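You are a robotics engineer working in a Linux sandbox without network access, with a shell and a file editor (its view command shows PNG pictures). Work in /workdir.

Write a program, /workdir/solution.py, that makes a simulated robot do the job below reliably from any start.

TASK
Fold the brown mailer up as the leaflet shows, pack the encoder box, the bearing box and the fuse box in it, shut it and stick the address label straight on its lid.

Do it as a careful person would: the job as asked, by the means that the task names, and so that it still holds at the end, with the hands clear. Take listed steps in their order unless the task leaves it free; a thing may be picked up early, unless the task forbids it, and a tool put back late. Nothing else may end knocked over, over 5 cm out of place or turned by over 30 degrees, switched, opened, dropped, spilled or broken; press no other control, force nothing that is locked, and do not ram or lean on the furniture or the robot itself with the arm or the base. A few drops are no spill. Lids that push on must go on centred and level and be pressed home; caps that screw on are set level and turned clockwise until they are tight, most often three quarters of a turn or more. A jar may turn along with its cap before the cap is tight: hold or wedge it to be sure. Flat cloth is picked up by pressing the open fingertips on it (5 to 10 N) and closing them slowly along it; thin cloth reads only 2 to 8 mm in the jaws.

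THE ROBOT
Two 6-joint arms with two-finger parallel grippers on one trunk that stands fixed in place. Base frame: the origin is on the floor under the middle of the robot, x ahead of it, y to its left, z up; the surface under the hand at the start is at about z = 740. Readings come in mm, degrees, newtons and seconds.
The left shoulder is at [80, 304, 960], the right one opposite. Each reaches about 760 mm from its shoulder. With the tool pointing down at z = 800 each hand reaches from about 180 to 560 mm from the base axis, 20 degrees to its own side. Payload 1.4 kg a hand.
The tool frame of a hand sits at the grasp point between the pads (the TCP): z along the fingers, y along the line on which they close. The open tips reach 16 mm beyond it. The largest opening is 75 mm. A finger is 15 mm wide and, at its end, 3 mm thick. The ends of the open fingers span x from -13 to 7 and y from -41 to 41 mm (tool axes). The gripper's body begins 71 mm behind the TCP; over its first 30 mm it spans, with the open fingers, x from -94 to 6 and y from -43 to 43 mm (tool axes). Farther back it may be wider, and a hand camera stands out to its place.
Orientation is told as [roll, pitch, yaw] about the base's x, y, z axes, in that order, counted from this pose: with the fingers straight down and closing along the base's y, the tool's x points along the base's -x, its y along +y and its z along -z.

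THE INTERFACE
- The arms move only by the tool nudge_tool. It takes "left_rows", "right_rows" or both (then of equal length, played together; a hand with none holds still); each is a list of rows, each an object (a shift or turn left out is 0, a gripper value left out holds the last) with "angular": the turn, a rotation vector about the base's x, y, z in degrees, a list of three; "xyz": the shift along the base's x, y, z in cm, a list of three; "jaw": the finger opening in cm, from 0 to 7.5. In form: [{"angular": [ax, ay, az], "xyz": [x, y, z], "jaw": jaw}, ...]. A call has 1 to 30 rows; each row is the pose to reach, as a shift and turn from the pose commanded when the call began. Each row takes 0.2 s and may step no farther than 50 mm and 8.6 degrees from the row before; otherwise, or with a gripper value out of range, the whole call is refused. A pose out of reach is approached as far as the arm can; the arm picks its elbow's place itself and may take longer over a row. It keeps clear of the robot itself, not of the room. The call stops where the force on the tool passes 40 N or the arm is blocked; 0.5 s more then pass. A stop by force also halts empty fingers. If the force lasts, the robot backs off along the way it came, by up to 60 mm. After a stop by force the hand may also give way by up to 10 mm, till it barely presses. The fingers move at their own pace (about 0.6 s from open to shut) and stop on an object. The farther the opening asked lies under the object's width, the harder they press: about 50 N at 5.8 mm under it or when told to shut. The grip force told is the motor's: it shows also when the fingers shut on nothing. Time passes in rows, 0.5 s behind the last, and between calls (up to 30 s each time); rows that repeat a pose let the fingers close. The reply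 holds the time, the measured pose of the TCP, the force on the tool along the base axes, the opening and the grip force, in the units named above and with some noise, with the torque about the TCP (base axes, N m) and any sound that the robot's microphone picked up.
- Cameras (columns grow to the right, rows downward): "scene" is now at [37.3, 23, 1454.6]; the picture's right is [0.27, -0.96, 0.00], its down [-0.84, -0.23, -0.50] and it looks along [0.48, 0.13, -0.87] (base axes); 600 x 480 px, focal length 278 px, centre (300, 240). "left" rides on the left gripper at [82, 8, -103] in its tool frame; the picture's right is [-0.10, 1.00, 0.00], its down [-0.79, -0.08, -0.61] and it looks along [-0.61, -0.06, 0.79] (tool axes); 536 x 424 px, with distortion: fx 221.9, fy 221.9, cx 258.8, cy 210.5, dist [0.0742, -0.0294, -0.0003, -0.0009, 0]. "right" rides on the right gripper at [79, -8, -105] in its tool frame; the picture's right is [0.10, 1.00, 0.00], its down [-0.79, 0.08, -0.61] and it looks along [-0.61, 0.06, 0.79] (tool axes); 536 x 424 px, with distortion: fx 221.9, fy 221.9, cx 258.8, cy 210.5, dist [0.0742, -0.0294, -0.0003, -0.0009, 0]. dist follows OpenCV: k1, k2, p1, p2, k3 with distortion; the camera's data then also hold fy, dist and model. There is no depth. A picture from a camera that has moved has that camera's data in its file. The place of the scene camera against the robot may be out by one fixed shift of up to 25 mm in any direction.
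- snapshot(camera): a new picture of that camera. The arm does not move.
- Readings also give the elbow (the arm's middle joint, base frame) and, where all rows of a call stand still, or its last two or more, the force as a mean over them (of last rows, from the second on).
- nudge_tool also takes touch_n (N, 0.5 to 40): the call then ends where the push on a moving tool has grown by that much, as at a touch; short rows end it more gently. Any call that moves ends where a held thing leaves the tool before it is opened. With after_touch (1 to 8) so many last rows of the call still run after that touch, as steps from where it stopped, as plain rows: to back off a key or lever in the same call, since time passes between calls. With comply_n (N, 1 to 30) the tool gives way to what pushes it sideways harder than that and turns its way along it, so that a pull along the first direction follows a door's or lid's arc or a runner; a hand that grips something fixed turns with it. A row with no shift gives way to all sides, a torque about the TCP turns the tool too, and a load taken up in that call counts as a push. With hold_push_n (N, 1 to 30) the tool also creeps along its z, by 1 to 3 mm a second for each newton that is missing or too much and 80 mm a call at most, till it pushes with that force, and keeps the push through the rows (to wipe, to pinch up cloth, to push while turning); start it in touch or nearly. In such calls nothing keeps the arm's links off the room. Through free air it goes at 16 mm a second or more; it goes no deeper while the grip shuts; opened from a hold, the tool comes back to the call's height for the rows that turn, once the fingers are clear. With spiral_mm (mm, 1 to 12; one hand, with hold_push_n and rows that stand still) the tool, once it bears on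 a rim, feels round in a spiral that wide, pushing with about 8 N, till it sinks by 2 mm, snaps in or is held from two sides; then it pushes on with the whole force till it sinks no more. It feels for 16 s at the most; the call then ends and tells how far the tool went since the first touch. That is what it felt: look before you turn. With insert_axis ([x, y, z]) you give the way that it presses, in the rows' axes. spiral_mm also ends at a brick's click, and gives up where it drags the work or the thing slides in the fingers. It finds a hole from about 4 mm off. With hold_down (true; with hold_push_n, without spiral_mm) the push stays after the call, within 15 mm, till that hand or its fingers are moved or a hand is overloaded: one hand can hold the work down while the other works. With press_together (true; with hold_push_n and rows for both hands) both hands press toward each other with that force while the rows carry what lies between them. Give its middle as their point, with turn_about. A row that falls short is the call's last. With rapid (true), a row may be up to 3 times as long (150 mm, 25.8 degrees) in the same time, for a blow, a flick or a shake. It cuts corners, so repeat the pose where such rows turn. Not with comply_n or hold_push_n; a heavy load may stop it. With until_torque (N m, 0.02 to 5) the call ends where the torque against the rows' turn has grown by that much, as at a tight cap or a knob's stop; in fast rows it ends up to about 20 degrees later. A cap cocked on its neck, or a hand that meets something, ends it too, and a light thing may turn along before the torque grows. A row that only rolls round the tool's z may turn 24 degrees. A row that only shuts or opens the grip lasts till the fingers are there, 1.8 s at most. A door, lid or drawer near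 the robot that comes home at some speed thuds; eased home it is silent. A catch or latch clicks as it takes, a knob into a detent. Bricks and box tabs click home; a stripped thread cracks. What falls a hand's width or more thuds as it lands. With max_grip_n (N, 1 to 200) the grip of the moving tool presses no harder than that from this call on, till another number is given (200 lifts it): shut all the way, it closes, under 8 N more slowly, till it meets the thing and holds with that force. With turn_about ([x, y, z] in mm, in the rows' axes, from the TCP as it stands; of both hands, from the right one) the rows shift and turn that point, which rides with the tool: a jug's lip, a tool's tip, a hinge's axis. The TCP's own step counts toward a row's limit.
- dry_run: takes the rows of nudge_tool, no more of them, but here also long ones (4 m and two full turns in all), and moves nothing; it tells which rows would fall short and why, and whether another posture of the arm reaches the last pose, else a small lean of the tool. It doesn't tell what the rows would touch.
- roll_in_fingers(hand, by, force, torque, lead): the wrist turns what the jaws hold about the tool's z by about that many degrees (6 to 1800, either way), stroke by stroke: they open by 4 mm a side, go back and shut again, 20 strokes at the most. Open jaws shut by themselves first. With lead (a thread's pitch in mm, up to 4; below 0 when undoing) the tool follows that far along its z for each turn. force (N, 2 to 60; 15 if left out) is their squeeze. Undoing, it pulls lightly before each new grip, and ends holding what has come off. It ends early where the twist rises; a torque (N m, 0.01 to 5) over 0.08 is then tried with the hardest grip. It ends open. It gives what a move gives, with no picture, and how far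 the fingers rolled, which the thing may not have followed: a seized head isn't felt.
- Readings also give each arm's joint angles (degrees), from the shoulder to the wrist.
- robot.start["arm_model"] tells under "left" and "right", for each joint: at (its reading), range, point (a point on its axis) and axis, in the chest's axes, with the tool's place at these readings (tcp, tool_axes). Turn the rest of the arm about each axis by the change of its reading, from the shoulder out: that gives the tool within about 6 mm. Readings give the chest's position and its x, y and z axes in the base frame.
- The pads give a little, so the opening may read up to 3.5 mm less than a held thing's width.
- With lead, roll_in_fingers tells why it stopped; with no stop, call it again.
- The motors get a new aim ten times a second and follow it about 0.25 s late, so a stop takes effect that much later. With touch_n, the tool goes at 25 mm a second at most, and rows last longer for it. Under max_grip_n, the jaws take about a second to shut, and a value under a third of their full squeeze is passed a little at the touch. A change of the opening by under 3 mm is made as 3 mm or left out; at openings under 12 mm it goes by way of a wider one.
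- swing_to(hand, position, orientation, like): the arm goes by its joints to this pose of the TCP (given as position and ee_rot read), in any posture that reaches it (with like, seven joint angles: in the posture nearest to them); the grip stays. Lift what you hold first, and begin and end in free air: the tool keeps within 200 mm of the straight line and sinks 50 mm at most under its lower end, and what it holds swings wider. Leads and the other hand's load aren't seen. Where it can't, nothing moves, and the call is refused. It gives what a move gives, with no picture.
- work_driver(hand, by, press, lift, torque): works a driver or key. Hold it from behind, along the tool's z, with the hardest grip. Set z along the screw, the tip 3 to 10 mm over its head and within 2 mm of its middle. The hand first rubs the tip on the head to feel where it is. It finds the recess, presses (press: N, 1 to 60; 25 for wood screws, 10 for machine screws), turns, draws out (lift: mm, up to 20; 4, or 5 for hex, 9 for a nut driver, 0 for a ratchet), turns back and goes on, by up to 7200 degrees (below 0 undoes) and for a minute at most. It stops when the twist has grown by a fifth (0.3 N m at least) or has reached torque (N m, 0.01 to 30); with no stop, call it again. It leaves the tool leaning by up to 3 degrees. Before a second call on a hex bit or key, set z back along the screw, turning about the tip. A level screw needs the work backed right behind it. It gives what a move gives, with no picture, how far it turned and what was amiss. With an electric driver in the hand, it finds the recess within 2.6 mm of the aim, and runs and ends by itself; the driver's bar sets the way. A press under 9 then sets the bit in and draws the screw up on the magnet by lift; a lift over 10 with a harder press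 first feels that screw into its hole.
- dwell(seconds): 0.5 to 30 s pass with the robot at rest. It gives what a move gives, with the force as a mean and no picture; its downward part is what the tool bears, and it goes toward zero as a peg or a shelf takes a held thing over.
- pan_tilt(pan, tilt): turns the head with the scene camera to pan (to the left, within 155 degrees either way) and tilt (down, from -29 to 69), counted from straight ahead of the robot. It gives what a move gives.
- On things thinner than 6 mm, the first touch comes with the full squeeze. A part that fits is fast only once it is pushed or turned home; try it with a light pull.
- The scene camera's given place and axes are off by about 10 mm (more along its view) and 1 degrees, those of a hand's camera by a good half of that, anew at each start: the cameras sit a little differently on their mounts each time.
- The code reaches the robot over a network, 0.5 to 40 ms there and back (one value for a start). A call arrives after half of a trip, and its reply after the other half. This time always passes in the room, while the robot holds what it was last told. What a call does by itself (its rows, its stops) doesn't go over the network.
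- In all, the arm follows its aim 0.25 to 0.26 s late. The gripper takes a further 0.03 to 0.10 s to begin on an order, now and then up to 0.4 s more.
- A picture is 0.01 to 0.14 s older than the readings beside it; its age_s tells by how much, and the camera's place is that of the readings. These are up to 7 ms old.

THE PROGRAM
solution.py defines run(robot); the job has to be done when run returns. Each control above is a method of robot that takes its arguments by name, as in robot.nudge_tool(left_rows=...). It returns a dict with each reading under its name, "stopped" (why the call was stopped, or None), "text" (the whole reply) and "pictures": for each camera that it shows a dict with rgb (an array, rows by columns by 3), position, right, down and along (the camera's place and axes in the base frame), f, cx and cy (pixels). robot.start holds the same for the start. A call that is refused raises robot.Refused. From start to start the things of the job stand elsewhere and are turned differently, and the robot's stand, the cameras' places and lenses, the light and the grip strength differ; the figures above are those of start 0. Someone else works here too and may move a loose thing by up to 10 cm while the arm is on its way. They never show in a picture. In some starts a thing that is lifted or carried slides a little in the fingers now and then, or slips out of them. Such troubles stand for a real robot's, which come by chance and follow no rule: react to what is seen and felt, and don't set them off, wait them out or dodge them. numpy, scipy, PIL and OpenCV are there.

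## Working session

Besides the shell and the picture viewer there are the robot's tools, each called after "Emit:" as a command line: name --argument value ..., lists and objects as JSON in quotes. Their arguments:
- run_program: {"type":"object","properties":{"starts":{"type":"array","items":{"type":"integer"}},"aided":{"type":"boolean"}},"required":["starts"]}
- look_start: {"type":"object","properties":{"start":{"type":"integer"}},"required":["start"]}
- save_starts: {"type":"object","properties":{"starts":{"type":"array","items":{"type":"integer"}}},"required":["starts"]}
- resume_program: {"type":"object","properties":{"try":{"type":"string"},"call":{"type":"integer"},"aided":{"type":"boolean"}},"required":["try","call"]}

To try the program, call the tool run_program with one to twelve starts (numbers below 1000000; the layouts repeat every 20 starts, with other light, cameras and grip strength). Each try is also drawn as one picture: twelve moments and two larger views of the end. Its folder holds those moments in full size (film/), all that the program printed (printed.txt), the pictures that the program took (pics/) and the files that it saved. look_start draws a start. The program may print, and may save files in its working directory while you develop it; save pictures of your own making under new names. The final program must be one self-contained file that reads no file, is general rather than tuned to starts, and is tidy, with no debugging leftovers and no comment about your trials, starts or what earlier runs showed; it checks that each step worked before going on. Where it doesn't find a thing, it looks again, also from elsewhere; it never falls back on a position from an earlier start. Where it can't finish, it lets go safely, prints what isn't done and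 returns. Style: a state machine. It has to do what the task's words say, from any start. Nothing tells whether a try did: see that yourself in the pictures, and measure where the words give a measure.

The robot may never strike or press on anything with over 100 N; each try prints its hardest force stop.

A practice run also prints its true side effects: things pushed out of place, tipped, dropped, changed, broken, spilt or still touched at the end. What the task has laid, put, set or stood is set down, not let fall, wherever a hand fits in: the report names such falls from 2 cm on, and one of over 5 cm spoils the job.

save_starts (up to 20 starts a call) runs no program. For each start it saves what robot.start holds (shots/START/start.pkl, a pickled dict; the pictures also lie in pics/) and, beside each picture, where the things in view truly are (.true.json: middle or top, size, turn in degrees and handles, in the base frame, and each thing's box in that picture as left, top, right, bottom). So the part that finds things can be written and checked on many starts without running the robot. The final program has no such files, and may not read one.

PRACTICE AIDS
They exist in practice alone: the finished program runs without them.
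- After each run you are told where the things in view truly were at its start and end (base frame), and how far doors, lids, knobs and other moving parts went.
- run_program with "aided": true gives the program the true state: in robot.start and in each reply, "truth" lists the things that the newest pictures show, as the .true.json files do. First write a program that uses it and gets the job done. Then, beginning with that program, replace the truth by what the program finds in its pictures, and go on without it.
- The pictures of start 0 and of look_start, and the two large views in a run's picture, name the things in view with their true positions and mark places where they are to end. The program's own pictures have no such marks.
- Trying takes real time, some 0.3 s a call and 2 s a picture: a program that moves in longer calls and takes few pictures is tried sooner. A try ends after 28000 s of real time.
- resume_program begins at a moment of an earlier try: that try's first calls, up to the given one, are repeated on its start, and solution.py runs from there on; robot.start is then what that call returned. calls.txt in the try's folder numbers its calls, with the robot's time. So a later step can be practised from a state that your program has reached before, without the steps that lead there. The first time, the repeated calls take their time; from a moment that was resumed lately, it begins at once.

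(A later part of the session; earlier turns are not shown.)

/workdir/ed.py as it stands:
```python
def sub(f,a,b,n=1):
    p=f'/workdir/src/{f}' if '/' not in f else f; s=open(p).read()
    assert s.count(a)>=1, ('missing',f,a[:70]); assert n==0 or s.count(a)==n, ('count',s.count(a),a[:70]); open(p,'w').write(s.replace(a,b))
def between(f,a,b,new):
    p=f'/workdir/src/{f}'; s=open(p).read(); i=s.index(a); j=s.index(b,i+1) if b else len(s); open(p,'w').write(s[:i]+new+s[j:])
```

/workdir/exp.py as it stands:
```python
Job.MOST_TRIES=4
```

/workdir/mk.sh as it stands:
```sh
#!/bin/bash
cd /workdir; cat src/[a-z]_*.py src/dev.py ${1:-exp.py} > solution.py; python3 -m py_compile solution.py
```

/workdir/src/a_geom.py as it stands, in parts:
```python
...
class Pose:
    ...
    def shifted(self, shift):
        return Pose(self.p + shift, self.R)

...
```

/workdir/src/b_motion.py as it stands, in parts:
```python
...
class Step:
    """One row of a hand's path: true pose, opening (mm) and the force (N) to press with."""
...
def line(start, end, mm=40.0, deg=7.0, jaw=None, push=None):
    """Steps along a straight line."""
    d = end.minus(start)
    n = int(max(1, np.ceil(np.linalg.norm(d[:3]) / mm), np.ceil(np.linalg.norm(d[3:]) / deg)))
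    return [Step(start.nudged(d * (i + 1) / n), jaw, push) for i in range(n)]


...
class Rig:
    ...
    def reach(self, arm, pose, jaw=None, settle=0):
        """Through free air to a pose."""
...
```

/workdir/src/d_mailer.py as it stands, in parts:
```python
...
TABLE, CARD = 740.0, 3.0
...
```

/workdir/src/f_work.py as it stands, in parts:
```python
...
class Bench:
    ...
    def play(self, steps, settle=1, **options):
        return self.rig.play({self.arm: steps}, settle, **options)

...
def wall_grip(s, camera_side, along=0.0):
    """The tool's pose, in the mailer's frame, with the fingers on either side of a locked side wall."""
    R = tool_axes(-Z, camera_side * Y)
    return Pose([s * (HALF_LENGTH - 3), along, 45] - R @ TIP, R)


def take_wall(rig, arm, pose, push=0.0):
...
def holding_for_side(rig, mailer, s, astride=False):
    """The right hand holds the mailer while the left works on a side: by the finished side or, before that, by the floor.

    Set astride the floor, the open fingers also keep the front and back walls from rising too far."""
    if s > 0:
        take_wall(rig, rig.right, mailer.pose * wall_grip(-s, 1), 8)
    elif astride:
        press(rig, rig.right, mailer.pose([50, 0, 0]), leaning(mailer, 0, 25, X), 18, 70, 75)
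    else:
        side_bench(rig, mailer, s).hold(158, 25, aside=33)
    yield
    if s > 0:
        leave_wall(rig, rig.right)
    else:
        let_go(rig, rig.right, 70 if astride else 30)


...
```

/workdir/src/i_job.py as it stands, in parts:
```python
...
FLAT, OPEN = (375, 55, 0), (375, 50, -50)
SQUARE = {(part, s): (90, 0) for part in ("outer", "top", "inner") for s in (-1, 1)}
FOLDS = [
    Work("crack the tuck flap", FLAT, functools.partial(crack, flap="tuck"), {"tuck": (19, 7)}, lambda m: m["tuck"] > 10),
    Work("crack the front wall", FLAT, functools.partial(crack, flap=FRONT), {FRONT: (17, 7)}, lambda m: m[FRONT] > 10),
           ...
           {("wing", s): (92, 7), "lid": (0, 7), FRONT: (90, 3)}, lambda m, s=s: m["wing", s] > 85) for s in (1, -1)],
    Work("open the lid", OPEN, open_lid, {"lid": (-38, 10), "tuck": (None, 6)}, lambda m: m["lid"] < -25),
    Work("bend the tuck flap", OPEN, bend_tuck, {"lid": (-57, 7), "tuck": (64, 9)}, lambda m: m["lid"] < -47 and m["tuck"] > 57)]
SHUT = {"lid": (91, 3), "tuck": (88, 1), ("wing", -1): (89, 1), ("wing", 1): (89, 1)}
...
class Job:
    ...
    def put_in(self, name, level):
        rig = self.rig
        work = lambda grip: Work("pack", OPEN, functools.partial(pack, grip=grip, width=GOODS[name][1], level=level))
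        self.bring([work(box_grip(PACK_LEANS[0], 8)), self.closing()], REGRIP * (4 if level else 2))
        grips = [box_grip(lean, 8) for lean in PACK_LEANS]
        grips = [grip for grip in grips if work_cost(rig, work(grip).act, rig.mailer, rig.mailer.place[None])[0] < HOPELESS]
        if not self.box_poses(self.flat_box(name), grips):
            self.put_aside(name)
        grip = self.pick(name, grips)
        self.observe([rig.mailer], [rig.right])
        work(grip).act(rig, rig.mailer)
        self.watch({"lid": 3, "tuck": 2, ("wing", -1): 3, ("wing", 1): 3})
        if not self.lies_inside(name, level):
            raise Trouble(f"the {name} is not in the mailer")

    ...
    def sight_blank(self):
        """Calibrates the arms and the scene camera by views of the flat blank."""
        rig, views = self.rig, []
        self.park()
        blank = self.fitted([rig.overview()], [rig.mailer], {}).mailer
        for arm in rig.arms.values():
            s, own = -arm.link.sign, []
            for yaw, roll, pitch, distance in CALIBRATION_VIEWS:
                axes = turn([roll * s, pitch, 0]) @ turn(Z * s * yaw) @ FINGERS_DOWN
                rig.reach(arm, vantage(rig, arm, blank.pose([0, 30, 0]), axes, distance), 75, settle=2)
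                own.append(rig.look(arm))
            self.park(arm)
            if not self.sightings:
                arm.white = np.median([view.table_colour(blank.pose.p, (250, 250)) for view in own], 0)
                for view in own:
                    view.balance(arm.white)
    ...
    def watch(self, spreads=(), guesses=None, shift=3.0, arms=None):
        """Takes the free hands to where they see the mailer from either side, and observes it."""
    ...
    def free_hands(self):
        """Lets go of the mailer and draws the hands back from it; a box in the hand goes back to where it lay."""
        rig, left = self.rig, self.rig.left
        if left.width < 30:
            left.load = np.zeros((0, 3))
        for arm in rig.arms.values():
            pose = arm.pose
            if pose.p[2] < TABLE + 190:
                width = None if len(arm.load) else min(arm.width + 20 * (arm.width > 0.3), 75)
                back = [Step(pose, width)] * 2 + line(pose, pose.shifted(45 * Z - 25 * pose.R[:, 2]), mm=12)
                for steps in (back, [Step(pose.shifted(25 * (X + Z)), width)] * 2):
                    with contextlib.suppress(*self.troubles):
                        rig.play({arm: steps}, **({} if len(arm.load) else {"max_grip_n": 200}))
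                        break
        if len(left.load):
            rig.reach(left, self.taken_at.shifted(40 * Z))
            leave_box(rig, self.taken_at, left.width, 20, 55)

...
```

```bash
cd /workdir; cp -r src old/src_161; python3 - <<'E'
from ed import *
sub('f_work.py','take_wall(rig, rig.right, mailer.pose * wall_grip(-s, 1), 8)','take_wall(rig, rig.right, mailer.pose * wall_grip(-s, 1, -20), 8)')
between('i_job.py','        for arm in rig.arms.values():\n            pose = arm.pose\n            if pose.p[2] < TABLE + 190:','        if len(left.load):\n            rig.reach(left, self.taken_at','''        low = {arm: None if len(arm.load) else min(arm.width + 20 * (arm.width > 0.3), 75)
               for arm in rig.arms.values() if arm.pose.p[2] < TABLE + 190}
        for up, ahead, back in ((45, 0, 25), (50, 0, 0), (25, 25, 0)):
            for arm, width in list(low.items()):
                pose = arm.pose
                steps = [Step(pose, width)] * 2 + line(pose, pose.shifted(up * Z + ahead * X - back * pose.R[:, 2]), mm=12)
                with contextlib.suppress(*self.troubles):
                    rig.play({arm: steps}, **({} if len(arm.load) else {"max_grip_n": 200}))
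                    del low[arm]
''')
E
grep -n "def gaps" -A14 t40.py | head -40; cat src/e_fit.py | head -150
```

```text
14:def gaps(x,FL,FR):
15-    b=x.reshape(-1,4); w=lambda F:F[0][:,K]+np.einsum('nkij,kj->nki',F[1][:,K],b[:,:3])
16-    return np.linalg.norm(w(FL)[:,:,None]-w(FR)[:,None],axis=-1)-b[:,3,None]-b[:,3]
17-def stack(side,ps):
18-    f=[frames(side,p) for p in ps]; return np.array([a for a,_ in f]),np.array([b for _,b in f])
19-if __name__=='__main__':
20-    S_=[]
21-    for n,here,cmd_,poses,text,jaw in D:
22-        m=re.search(r'row (\d+): the arm would meet the other',text)
23-        if m:
24-            k=int(m.group(1))-1
25-            if k: S_.append((n,Pose(*poses[k-1]).toward(Pose(*poses[k]),.5),Pose(*here),1))
26-        else: S_.append((n,Pose(*poses[-1]),Pose(*here),0))
27-    FL,FR=stack('left',[s[1] for s in S_]),stack('right',[s[2] for s in S_]); hit=np.array([s[3] for s in S_],bool)
28-    def res(x,T):


# ------------------------------------------------- fitting it to the pictures

PIXEL_NOISE = 2.0       # of one border point, allowing for the errors that its neighbours share


def doubts(shift=0.0, yaw=0.0, angles=()):
    """The spread of the mailer's place and of the named creases' angles."""
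    doubt = np.r_[shift, shift, yaw, np.zeros(len(PANELS))]
    for name in angles:
        doubt[3 + INDEX[name]] = angles[name]
    return doubt


def bent_creases(mailer):
    """The spreads of the creases that are bent and have been left alone; those of a locked side cannot move."""
    fast = lambda name: name[0] in ("outer", "top", "inner", "ear") and mailer.locked(name[1])
    return {panel.name: 0.8 for panel, angle in zip(PANELS, mailer.angles) if angle and not fast(panel.name)}


def slopes(function, x, step=0.05):
    value = function(x)
    return value, np.column_stack([(function(x + step * way) - value) / step for way in np.eye(len(x))])


def robust_step(misses, J, x, spread, scale):
    """The change of x that best removes the misses, outliers aside, and the information it rests on."""
    change = np.zeros(len(x))
    for _ in range(6):
        weight = 1 / (1 + ((misses + J @ change) / scale) ** 2)
        information = J.T @ (J * weight[:, None])
        change = -np.linalg.solve(information + np.diag(spread ** -2.0), J.T @ (misses * weight) + x / spread ** 2)
    return change, information


class Fit:
    """Lays the mailer onto some views, each unknown held near its guess by its spread."""

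    def __init__(self, views, guess, doubt):
        self.given, self.guess, self.free = views, guess, np.nonzero(doubt)[0]
        self.spread = np.concatenate([doubt[self.free]] + [view.doubt for view in views])
        self.x, self.votes = np.zeros(len(self.spread)), [view.card() for view in views]
        self.search()
        for reach in (9, 6, 4, 3):
            self.refine(reach)
        self.mailer, self.views = self.state(self.x)
        self.merit = self.score(self.x)

    def state(self, x):
        change = np.zeros(3 + len(PANELS))
        change[self.free] = x[:len(self.free)]
        nudges = x[len(self.free):].reshape(-1, 6)
        return self.guess.changed(change), [v.at(v.pose.nudged(six)) for v, six in zip(self.given, nudges)]

    def score(self, x):
        """How much card the silhouettes hold, less a charge for straying from the guess."""
        mailer, views = self.state(x)
        held = sum(vote[mailer.silhouette(view)].sum() for vote, view in zip(self.votes, views))
        return held - 5 * ((x / self.spread) ** 2).sum()

    def search(self):
        """Tries the doubtful unknowns one by one for the best score."""
        best = self.score(self.x)
        for share in (0.8, 0.4, 0.2, 0.1):
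            for i in np.nonzero(self.spread * share > 0.7)[0]:
                tries = [self.x + np.eye(len(self.x))[i] * self.spread[i] * share * k for k in (-3, -2, -1, 1, 2, 3)]
                scores = [self.score(x) for x in tries]
                if max(scores) > best:
                    best, self.x = max(scores), tries[int(np.argmax(scores))]

    def refine(self, reach):
        mailer, views = self.state(self.x)
        expected = [Contour(view, mailer) for view in views]
        self.expected = sum(len(c.index) for c in expected) + 1
        self.contours = [c.match(view, reach) for c, view in zip(expected, views)]

        def misses(x):
            mailer, views = self.state(x)
            return np.concatenate([c.misses(v, mailer) * c.weight for c, v in zip(self.contours, views)]) / PIXEL_NOISE

        value, J = slopes(misses, self.x)
        change, self.information = robust_step(value, J, self.x, self.spread, reach / 4 / PIXEL_NOISE)
        self.x = self.x + change
        leeway = np.maximum(np.concatenate([c.scale for c in self.contours]), 1)
        self.agreeing = int((np.abs(value + J @ change) * PIXEL_NOISE < leeway).sum())


# --------------------------------------------------------------- calibration

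FINGER_CORNERS = np.array([[5.1, -39.6, 16], [5.1, 39.6, 16]])      # the open fingers' points as their camera sees them


def find_fingertip(view, near):
    """The pixel of a dark finger's point near an expected pixel, or NaN."""
    x0, y0 = np.round(near).astype(int) - [30, 35]
    patch = cv2.resize(view.light[y0:y0 + 75, x0:x0 + 60], None, fx=4, fy=4, interpolation=cv2.INTER_CUBIC)
    dark, bright = np.percentile(patch[-40:], 15), np.percentile(patch[:60], 50)
    labels = cv2.connectedComponents((patch < (dark + bright) / 2).astype(np.uint8))[1]
    roots = labels[-1][labels[-1] > 0]
    if bright > 1.8 * dark and len(roots):
        ys, xs = np.nonzero(labels == np.bincount(roots).argmax())
        top = ys.min()
        if top >= 4 and np.ptp(xs[ys < top + 30]) <= 70:
            return (np.array([xs[ys < top + 8].mean(), top - 0.5]) + 0.5) / 4 - 0.5 + [x0, y0]
    return np.full(2, np.nan)


class Sighting:
    """Where a hand's camera was against the flat blank, and how well the picture tells it."""

    def __init__(self, arm, view, blank):
        self.arm, self.joints, self.view, self.blank = arm, view.joints, view, blank
        fit = Fit([view], blank, doubts())
        self.camera = blank.pose.inv() * fit.views[0].pose
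        self.sound = fit.agreeing > max(70, 0.6 * fit.expected)
        spread = np.linalg.inv(fit.information + 1e-4 * np.eye(6)) + np.diag([0.3] * 3 + [0.06] * 3) ** 2
        self.weight = np.linalg.cholesky(np.linalg.inv(spread)).T
        expected = view.at(arm.mount.nudged(arm.errors[12:])).project(FINGER_CORNERS)
        self.tips = np.array([find_fingertip(view, pixel) for pixel in expected])

    def misses(self, errors, blank):
        tips = self.view.at(self.arm.mount.nudged(errors[12:])).project(FINGER_CORNERS) - self.tips
        pose = self.arm.camera(self.joints, errors).minus(blank.pose * self.camera)
        return np.r_[self.weight @ pose, np.nan_to_num(tips).ravel() / 1.5]


def calibrate(arms, sightings):
    """Sets the arms' errors to agree with the sightings; returns the blank as the last of them shows it."""
    blanks = list(dict.fromkeys(s.blank for s in sightings))
    spread = np.r_[np.tile(ERROR_SPREAD, len(arms)), np.tile([30, 30, 10], len(blanks))]
    cut = len(arms) * len(USUAL_ERRORS)
    errors = lambda x: dict(zip(arms, x[:cut].reshape(len(arms), -1) + USUAL_ERRORS))
    laid = lambda x: {blank: Mailer(blank.place + change) for blank, change in zip(blanks, x[cut:].reshape(-1, 3))}

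    def misses(x):
        each, where = errors(x), laid(x)
        return np.concatenate([s.misses(each[s.arm], where[s.blank]) for s in sightings])

    x = np.zeros(len(spread))
    for scale in (50, 10, 3, 2):
        value, J = slopes(misses, x)
        x = x + robust_step(value, J, x, spread, scale)[0]
    for arm in arms:
        arm.errors = errors(x)[arm]
        arm.goal = arm.pose
    return laid(x)[sightings[-1].blank]
```

```bash
cd /workdir; cat src/dev.py; cat lg.sh; cat st.py
```

```text
import pickle, os, glob, gzip, inspect, time, traceback, sys
np.set_printoptions(precision=1, suppress=True, linewidth=220)
def truth(o): return {t['name'].replace('brown mailer ',''):t for t in o.get('truth',[])}
SHORT={'front wall':'F','back wall':'B','lid':'Lid','tuck flap':'T'}
for s_ in SIDES:
    for a_,b_ in (('outer wall','o'),('wall top','t'),('inner wall','i'),('front ear','fe'),('back ear','be'),('lid wing','w')): SHORT[f'{s_} {a_}']=s_[0].upper()+b_
TRUE={('wall',-1):'front wall',('wall',1):'back wall','lid':'lid','tuck':'tuck flap'}
for s_,n_ in((-1,'left'),(1,'right')): TRUE.update({('outer',s_):n_+' outer wall',('top',s_):n_+' wall top',('inner',s_):n_+' inner wall',('ear',s_,-1):n_+' front ear',('ear',s_,1):n_+' back ear',('wing',s_):n_+' lid wing'})
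LOG=[None]; DEV=dict(stop=None,touch=False,abort=False,hook=None)
def log(*a):
    if LOG[0]: print(*a,file=LOG[0],flush=True)
def say(*a): print(*a); log(*a)
class Counting:
    def __init__(s,robot,n=0): s._r=robot; s.n=n; s.start=robot.start; s.Refused=robot.Refused; s.last=robot.start; s.T=truth(robot.start); s.clock=robot.start['clock']
    def __getattr__(s,name):
        f=getattr(s._r,name)
        def call(**k):
            s.n+=1
            try: o=f(**k)
            except s.Refused as e: log('   REFUSED',s.n,str(e)[:200]); raise
            s.last=o; s.T.update(truth(o)); s.clock=o.get('clock',s.clock)
            for ln in o['text'].split('\n'):
                if any(w in ln.lower() for w in('sound','click','thud','heard')): log('   SOUND',s.n,ln[:100])
                if 'short' in ln: log('   SHORT',s.n,ln[:160])
            if o.get('stopped'): log('   STOP',s.n,o['stopped'][:160])
            return o
        return call
def true_mailer(rig):
    t=rig.robot.T
    if 'brown mailer' not in t: return None
    m=t['brown mailer']; A=np.zeros(len(PANELS))
    for n,k in TRUE.items():
        if k in t: A[INDEX[n]]=t[k]['now']
    M=Mailer([*m['centre'][:2],m['yaw']],A); M.tilt=m['tilt']; return M
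def shape(m,old=None): return f'M{np.round(m.place)} '+(f't{m.tilt:.0f} ' if getattr(m,'tilt',0)>.9 else '')+' '.join(f'{SHORT[k]}={m[n]:.0f}' for n,k in TRUE.items() if abs(m[n]-(old[n] if old else 0))>.9)
class Pk(pickle.Pickler):
    def persistent_id(s,o):
        if isinstance(o,Counting): return 'ROBOT'
        return o.__name__ if isinstance(o,type) and globals().get(o.__name__) is o and o.__module__==Pose.__module__ else None
    def reducer_override(s,o):
        if isinstance(o,View):
            d={k:v for k,v in vars(o).items() if not(isinstance(v,np.ndarray) and v.size>999)}; d['mask']=np.packbits(o.open>0,axis=1) if hasattr(o,'open') else None
            return object.__new__,(View,),d
        if isinstance(o,np.ndarray) and o.shape==CELLS.shape[:2]: return np.asarray,(np.round(o).astype('i2').tolist(),'f4')
        return NotImplemented
class Unp(pickle.Unpickler):
    def persistent_load(s,n): return None if n=='ROBOT' else globals()[n]
def dump(o,f):
    with gzip.open(f,'wb',1) as h: Pk(h).dump(o)
def undump(f):
    try: return Unp(gzip.open(f,'rb')).load()
    except gzip.BadGzipFile: return Unp(open(f,'rb')).load()
def checkpoint(job,name):
    tr=job.troubles; job.troubles=None; _ck(job,name); job.troubles=tr
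def _ck(job,name):
    rig=job.rig; r=rig.robot; rig.reply={k:v for k,v in rig.reply.items() if k!='pictures'}; p=rig.reply
    dump((job,r.T),f'ck_{r.n}_{name}.pkl'); print(r.n,name,r.clock,*p['left_position'],*p['right_position'],file=open('cks.txt','a'))
def restore(robot):
    st=robot.start; best=None
    for f in sorted(glob.glob('/workdir/runs/*/cks.txt'),key=os.path.getmtime,reverse=True)[:40]:
        for ln in open(f):
            w=ln.split(); e=np.abs(np.array(w[3:],float)-np.r_[st['left_position'],st['right_position']]).max()+min(abs(st['clock']-float(w[2])),5)/3
            if best is None or e<best[0]-.1: best=e,os.path.dirname(f)+f'/ck_{w[0]}_{w[1]}.pkl',int(w[0])
    print('restored',best[1],round(best[0],1)); job,T=undump(best[1]); r=Counting(robot,best[2]); r.T={**T,**r.T}; job.rig.robot=r; job.rig.take(st); job.troubles=Job(r).troubles if 'left' in st.get('pictures',{}) and 'right' in st['pictures'] else (Trouble,r.Refused,ValueError,IndexError,cv2.error); job.tries.clear(); return job
_g=np.array([(u,v,-1.5) for u in np.arange(-243,244,5.) for v in np.arange(-119,276,5.)]); _o=PANEL_MAP[((_g[:,1]+300)*2).astype(int),((_g[:,0]+300)*2).astype(int)]
FINE,FINE_PANEL=np.vstack([_g[_o>=0],RIM]),np.r_[_o[_o>=0],RIM_PANEL]
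def touching(m,pose,w,lim=2):
    q=pose.inv()(m.locate(FINE,FINE_PANEL)); out=[]
    for nm,h in zip(('f-','f+','body','wrist','cam'),hand_faces(round(w))):
        d=(q@h[:,:3].T+h[:,3]).max(1)-1.5
        for i in np.unique(FINE_PANEL[d<lim]):
            k=np.nonzero(FINE_PANEL==i)[0]; k=k[d[k].argmin()]
            out.append(f"{nm}:{SHORT[TRUE[PANELS[i].name]] if i else 'floor'}{d[k]:.0f}"+(f"@{q[k].round().astype(int).tolist()}".replace(' ','') if nm[0]=='f' and q[k][2]<5 else ''))
    return ' '.join(out)
def wrapped(cls,name):
    def deco(f):
        old=getattr(cls,name); setattr(cls,name,lambda self,*a,**k:f(old,self,*a,**k))
    return deco
@wrapped(Rig,'play')
def _(old,rig,paths,settle=0,**k):
    f=sys._getframe(2)
    while f.f_code.co_name in('play','go','<lambda>','_'): f=f.f_back
    tag=f.f_code.co_name+('<'+f.f_back.f_code.co_name if f.f_code.co_name in('reach','press','let_go') else '')
    low=min(a.margin(s.pose) for a,st in paths.items() for s in st)
    try: old(rig,paths,settle,**k)
    finally:
        t=true_mailer(rig); m=rig.mailer
        if m:
            here=Mailer(m.place+(t.place-rig.t0.place),t.angles) if t and getattr(rig,'t0',None) else m
            shown=getattr(rig,'shown',None); changed=t and (shown is None or np.abs(np.r_[t.place-shown.place,t.angles-shown.angles]).max()>.95)
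            if not tag.startswith('reach') or changed or low<0:
                log(f' [{rig.robot.n}] {tag}: '+''.join(f'{a.side[0]}{here.pose.inv()(a.pose(TIP)).round().astype(int).tolist()} e{(a.pose.minus(a.goal)[:3]@m.pose.R).round().astype(int).tolist()} w{a.width:.1f} {"F"+str(a.force.round().astype(int).tolist())+" " if np.linalg.norm(a.force)>14 else ""}'.replace(', ',',') for a in paths)+(f'LOW{low:.0f} ' if low<0 else '')+(shape(t,shown) if changed else '')+(''.join(f' |{a.side[0]} '+touching(here,a.pose,a.width) for a in paths) if t else ''))
            if changed: rig.shown=t
@wrapped(Rig,'look')
def _(old,rig,arm):
    v=old(rig,arm); v.pic=f'{rig.robot.n}_{arm.side}'; v.white=arm.white; return v
@wrapped(Rig,'overview')
def _(old,rig):
    v=old(rig); v.pic=f'{rig.robot.n}_scene'; v.white=rig.white; return v
@wrapped(Rig,'resync')
def _(old,rig,arm):
    old(rig,arm); log('   resync',arm.side)
@wrapped(Route,'__init__')
def _(old,r,arm,start,end,w,w2,*a):
    old(r,arm,start,end,w,w2,*a); p=[r.penalty(x,y,w2 if i else w) for i,(x,y) in enumerate(zip(r.poses,r.poses[1:]))]
    if max(p)>0 or r.ends[1][2]<0: log('   ROUTE',arm.side,'penalty',np.round(p),'ends',np.round([e[2] for e in r.ends]))
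@wrapped(Job,'fitted')
def _(old,job,views,guesses,spreads,shift=3.0):
    rig=job.rig; t=true_mailer(rig); dump((views,guesses,spreads,shift,t),f'fit_{rig.robot.n}.pkl'); fit=old(job,views,guesses,spreads,shift); m=fit.mailer
    if t:
        d=m.place-t.place; d[2]=wrap(d[2]); rig.t0=Mailer(t.place+0,t.angles); rig.t0.place[2]=m.place[2]-d[2]; rig.t0.place[2]=t.place[2]
        log(f' [{rig.robot.n}] SEE {len(views)}v {fit.agreeing}/{fit.expected} d{d} '+' '.join(f'{SHORT[k]}={m[n]:.0f}/{t[n]:.0f}'+'!'*int(abs(m[n]-t[n])>4) for n,k in TRUE.items() if abs(m[n]-t[n])>2 or (n in spreads and spreads[n]>5)))
    else: log(f' [{rig.robot.n}] SEE {len(views)}v {fit.agreeing}/{fit.expected} {shape(m)}')
    return fit
@wrapped(Job,'still_there')
def _(old,job,arm):
    r=old(job,arm); t=true_mailer(job.rig); d=t and job.rig.mailer.place-t.place; log(f' [{job.rig.robot.n}] GLANCE {r} d{d}'); return r
@wrapped(Job,'sight_blank')
def _(old,job):
    old(job); t=true_mailer(job.rig); log('   cal',len(job.sightings),'blank',job.rig.mailer.place,t and t.place)
    for a in job.rig.arms.values(): log('   ',a.errors)
_way=way_to
def way_to(rig,m,goal):
    c,g,p=_way(rig,m,goal); log(f'   WAY cost {c:.0f} best goal {goal.min():.0f}@{PLACES[goal.argmin()]}',g and (type(g).__name__,getattr(g,'arm',rig.left).side,getattr(g,'pose',Pose()).p),g and p[-1]); return c,g,p
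_fb=find_box
def find_box(view,name,near=None,table=None):
    b=_fb(view,name,near,table)
    if 'scene' not in getattr(view,'pic','scene') and JOB:
        t=JOB[0].rig.robot.T.get(name); log('   box',view.pic,name,b and (b.place,round(b.level)),t and (t['centre'],t['yaw'],t['tilt']))
    return b
JOB=[]
for _n in [n for n in STATES]:
    def _mk(n):
        @wrapped(Job,n)
        def _(old,job):
            name=n+(str(job.fold_number) if n=='fold' else str(len(job.packed)) if n=='pack' else ''); r=job.rig.robot
            if r.n: checkpoint(job,name)
            t=true_mailer(job.rig); log(f'== {name} {FOLDS[job.fold_number].name if n=="fold" else ""} call {r.n} t={r.clock:.0f} real={time.time()-T0[0]:.0f} {t and shape(t)}')
            if DEV['stop'] and name==DEV['stop']: raise SystemExit
            try: return old(job)
            except job.troubles as e:
                log('!! TROUBLE',name,str(e)[:120])
                if not isinstance(e,(Trouble,r.Refused)): say(traceback.format_exc()[-700:])
                if DEV['abort']: print('TROUBLE',name,e); raise SystemExit
                raise
    _mk(_n)
T0=[0]
def run(robot):
    LOG[0]=open('log.txt','w'); T0[0]=time.time()
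    job=Job(Counting(robot)) if robot.start['clock']==0 else restore(robot); JOB.append(job)
    try:
        if DEV['hook']: DEV['hook'](job)
        job.run()
    except SystemExit: pass
    except Exception: say(traceback.format_exc()[-900:])
    t=true_mailer(job.rig); say('END',job.state,job.fold_number,len(job.packed),f't={job.rig.robot.clock:.0f}',t and shape(t))
#!/bin/bash
# lg.sh run_start from to [grep -v pattern]
r=${1%%_*}; s=${1##*_}; awk -v a=$2 -v b=$3 '{if (match($0,/^ \[[0-9]+\]/)) c=substr($0,3,RLENGTH-3)+0; else if (match($0,/call [0-9]+/)) c=substr($0,RSTART+5,RLENGTH-5)+0; if (c>=a && c<=b) print}' /workdir/runs/${r}_start$s/log.txt | grep -v "${4:-^$}" | sed -E 's/@\[[-0-9,]*\]//g; s/ w0\.0//g; s/ \|[lr] *$//; s/ \|[lr] +\|/ |/; s/\.( |\])/\1/g; s/  +/ /g; s/\[ /[/g' | cut -c1-${W:-170}
import re,sys,glob,numpy as np
for f in sorted(glob.glob(f'runs/{sys.argv[1]}_start*/log.txt')):
    L=open(f).read(); rows=[]
    for m in re.finditer(r'\[(\d+)\] SEE (\d)v (\d+)/(\d+) d\[([^\]]*)\](.*)',L):
        d=np.array(m[5].split(),float); rows.append((int(m[1]),int(m[2]),int(m[3])/int(m[4]),np.hypot(*d[:2]),abs(d[2]),m[6]))
    r=[x for x in rows if x[1]==3]
    if not r: continue
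    a=np.array([x[2:5] for x in r])
    print(f.split('/')[1],len(r),'ratio min/med %.2f %.2f'%(a[:,0].min(),np.median(a[:,0])),'d med/max %.1f %.1f'%(np.median(a[:,1]),a[:,1].max()),'glanceF',L.count('GLANCE False'),'/',L.count('GLANCE'),'big',[(x[0],round(x[3])) for x in r if x[3]>7][:8])
```

```bash
cd /workdir; python3 - <<'E'
from ed import *
sub('i_job.py','''SQUARE = {(part, s): (90, 0) for part in ("outer", "top", "inner") for s in (-1, 1)}
''','''SQUARE = {(part, s): (90, 0) for part in ("outer", "top", "inner") for s in (-1, 1)}
WINGS = {("wing", s): (None, 4) for s in (-1, 1)}
''')
sub('i_job.py','{"lid": (-38, 10), "tuck": (None, 6)}','{"lid": (-38, 10), "tuck": (None, 6), **WINGS}')
sub('i_job.py','{"lid": (-57, 7), "tuck": (64, 9)}, lambda','{"lid": (-57, 7), "tuck": (64, 9), **WINGS},\n         lambda')
sub('i_job.py','self.watch({"lid": 3, "tuck": 2, ("wing", -1): 3, ("wing", 1): 3})','self.watch({"lid": 3, "tuck": 2, ("wing", -1): 4, ("wing", 1): 4})')
E
./mk.sh exp.py; cat fk.sh; (./fk.sh 3 5) 2>&1 | tail -20; ./mk.sh exp.py
```

```text
#!/bin/bash
cd /workdir; A=(); B=(); i=0; for s in "$@"; do if ((i++%2)); then B+=($s); else A+=($s); fi; done
(timeout 570 python3 fake.py ${A[@]} > v/f1.txt 2>&1 & timeout 570 python3 fake.py ${B[@]} > v/f2.txt 2>&1; wait); cat v/f1.txt v/f2.txt | grep -v '^The m'; for s in "$@"; do grep 'WAY\|LOW\|ROUTE\|TROUB' v/fake$s.txt | sed 's/array//; s/  */ /g' | awk -v s=$s '/WAY/{split($0,a," "); if (a[6]+0<400) next} {print s": "$0}' | cut -c1-150; done
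3 done 13 t=893 cpu=32 calls=431 ways 8 LOW 0 ROUTE 3
5 done 13 t=878 cpu=31 calls=424 ways 7 LOW 0 ROUTE 3
3:  ROUTE right penalty [2055. 0.] ends [ 6. 20.]
3:  ROUTE right penalty [2055. 0.] ends [ 6. 20.]
3:  ROUTE left penalty [3036.] ends [20. 20.]
5:  ROUTE right penalty [2055. 0.] ends [ 6. 20.]
5:  ROUTE right penalty [2055. 0.] ends [ 6. 20.]
5:  ROUTE left penalty [3036.] ends [20. 20.]
```

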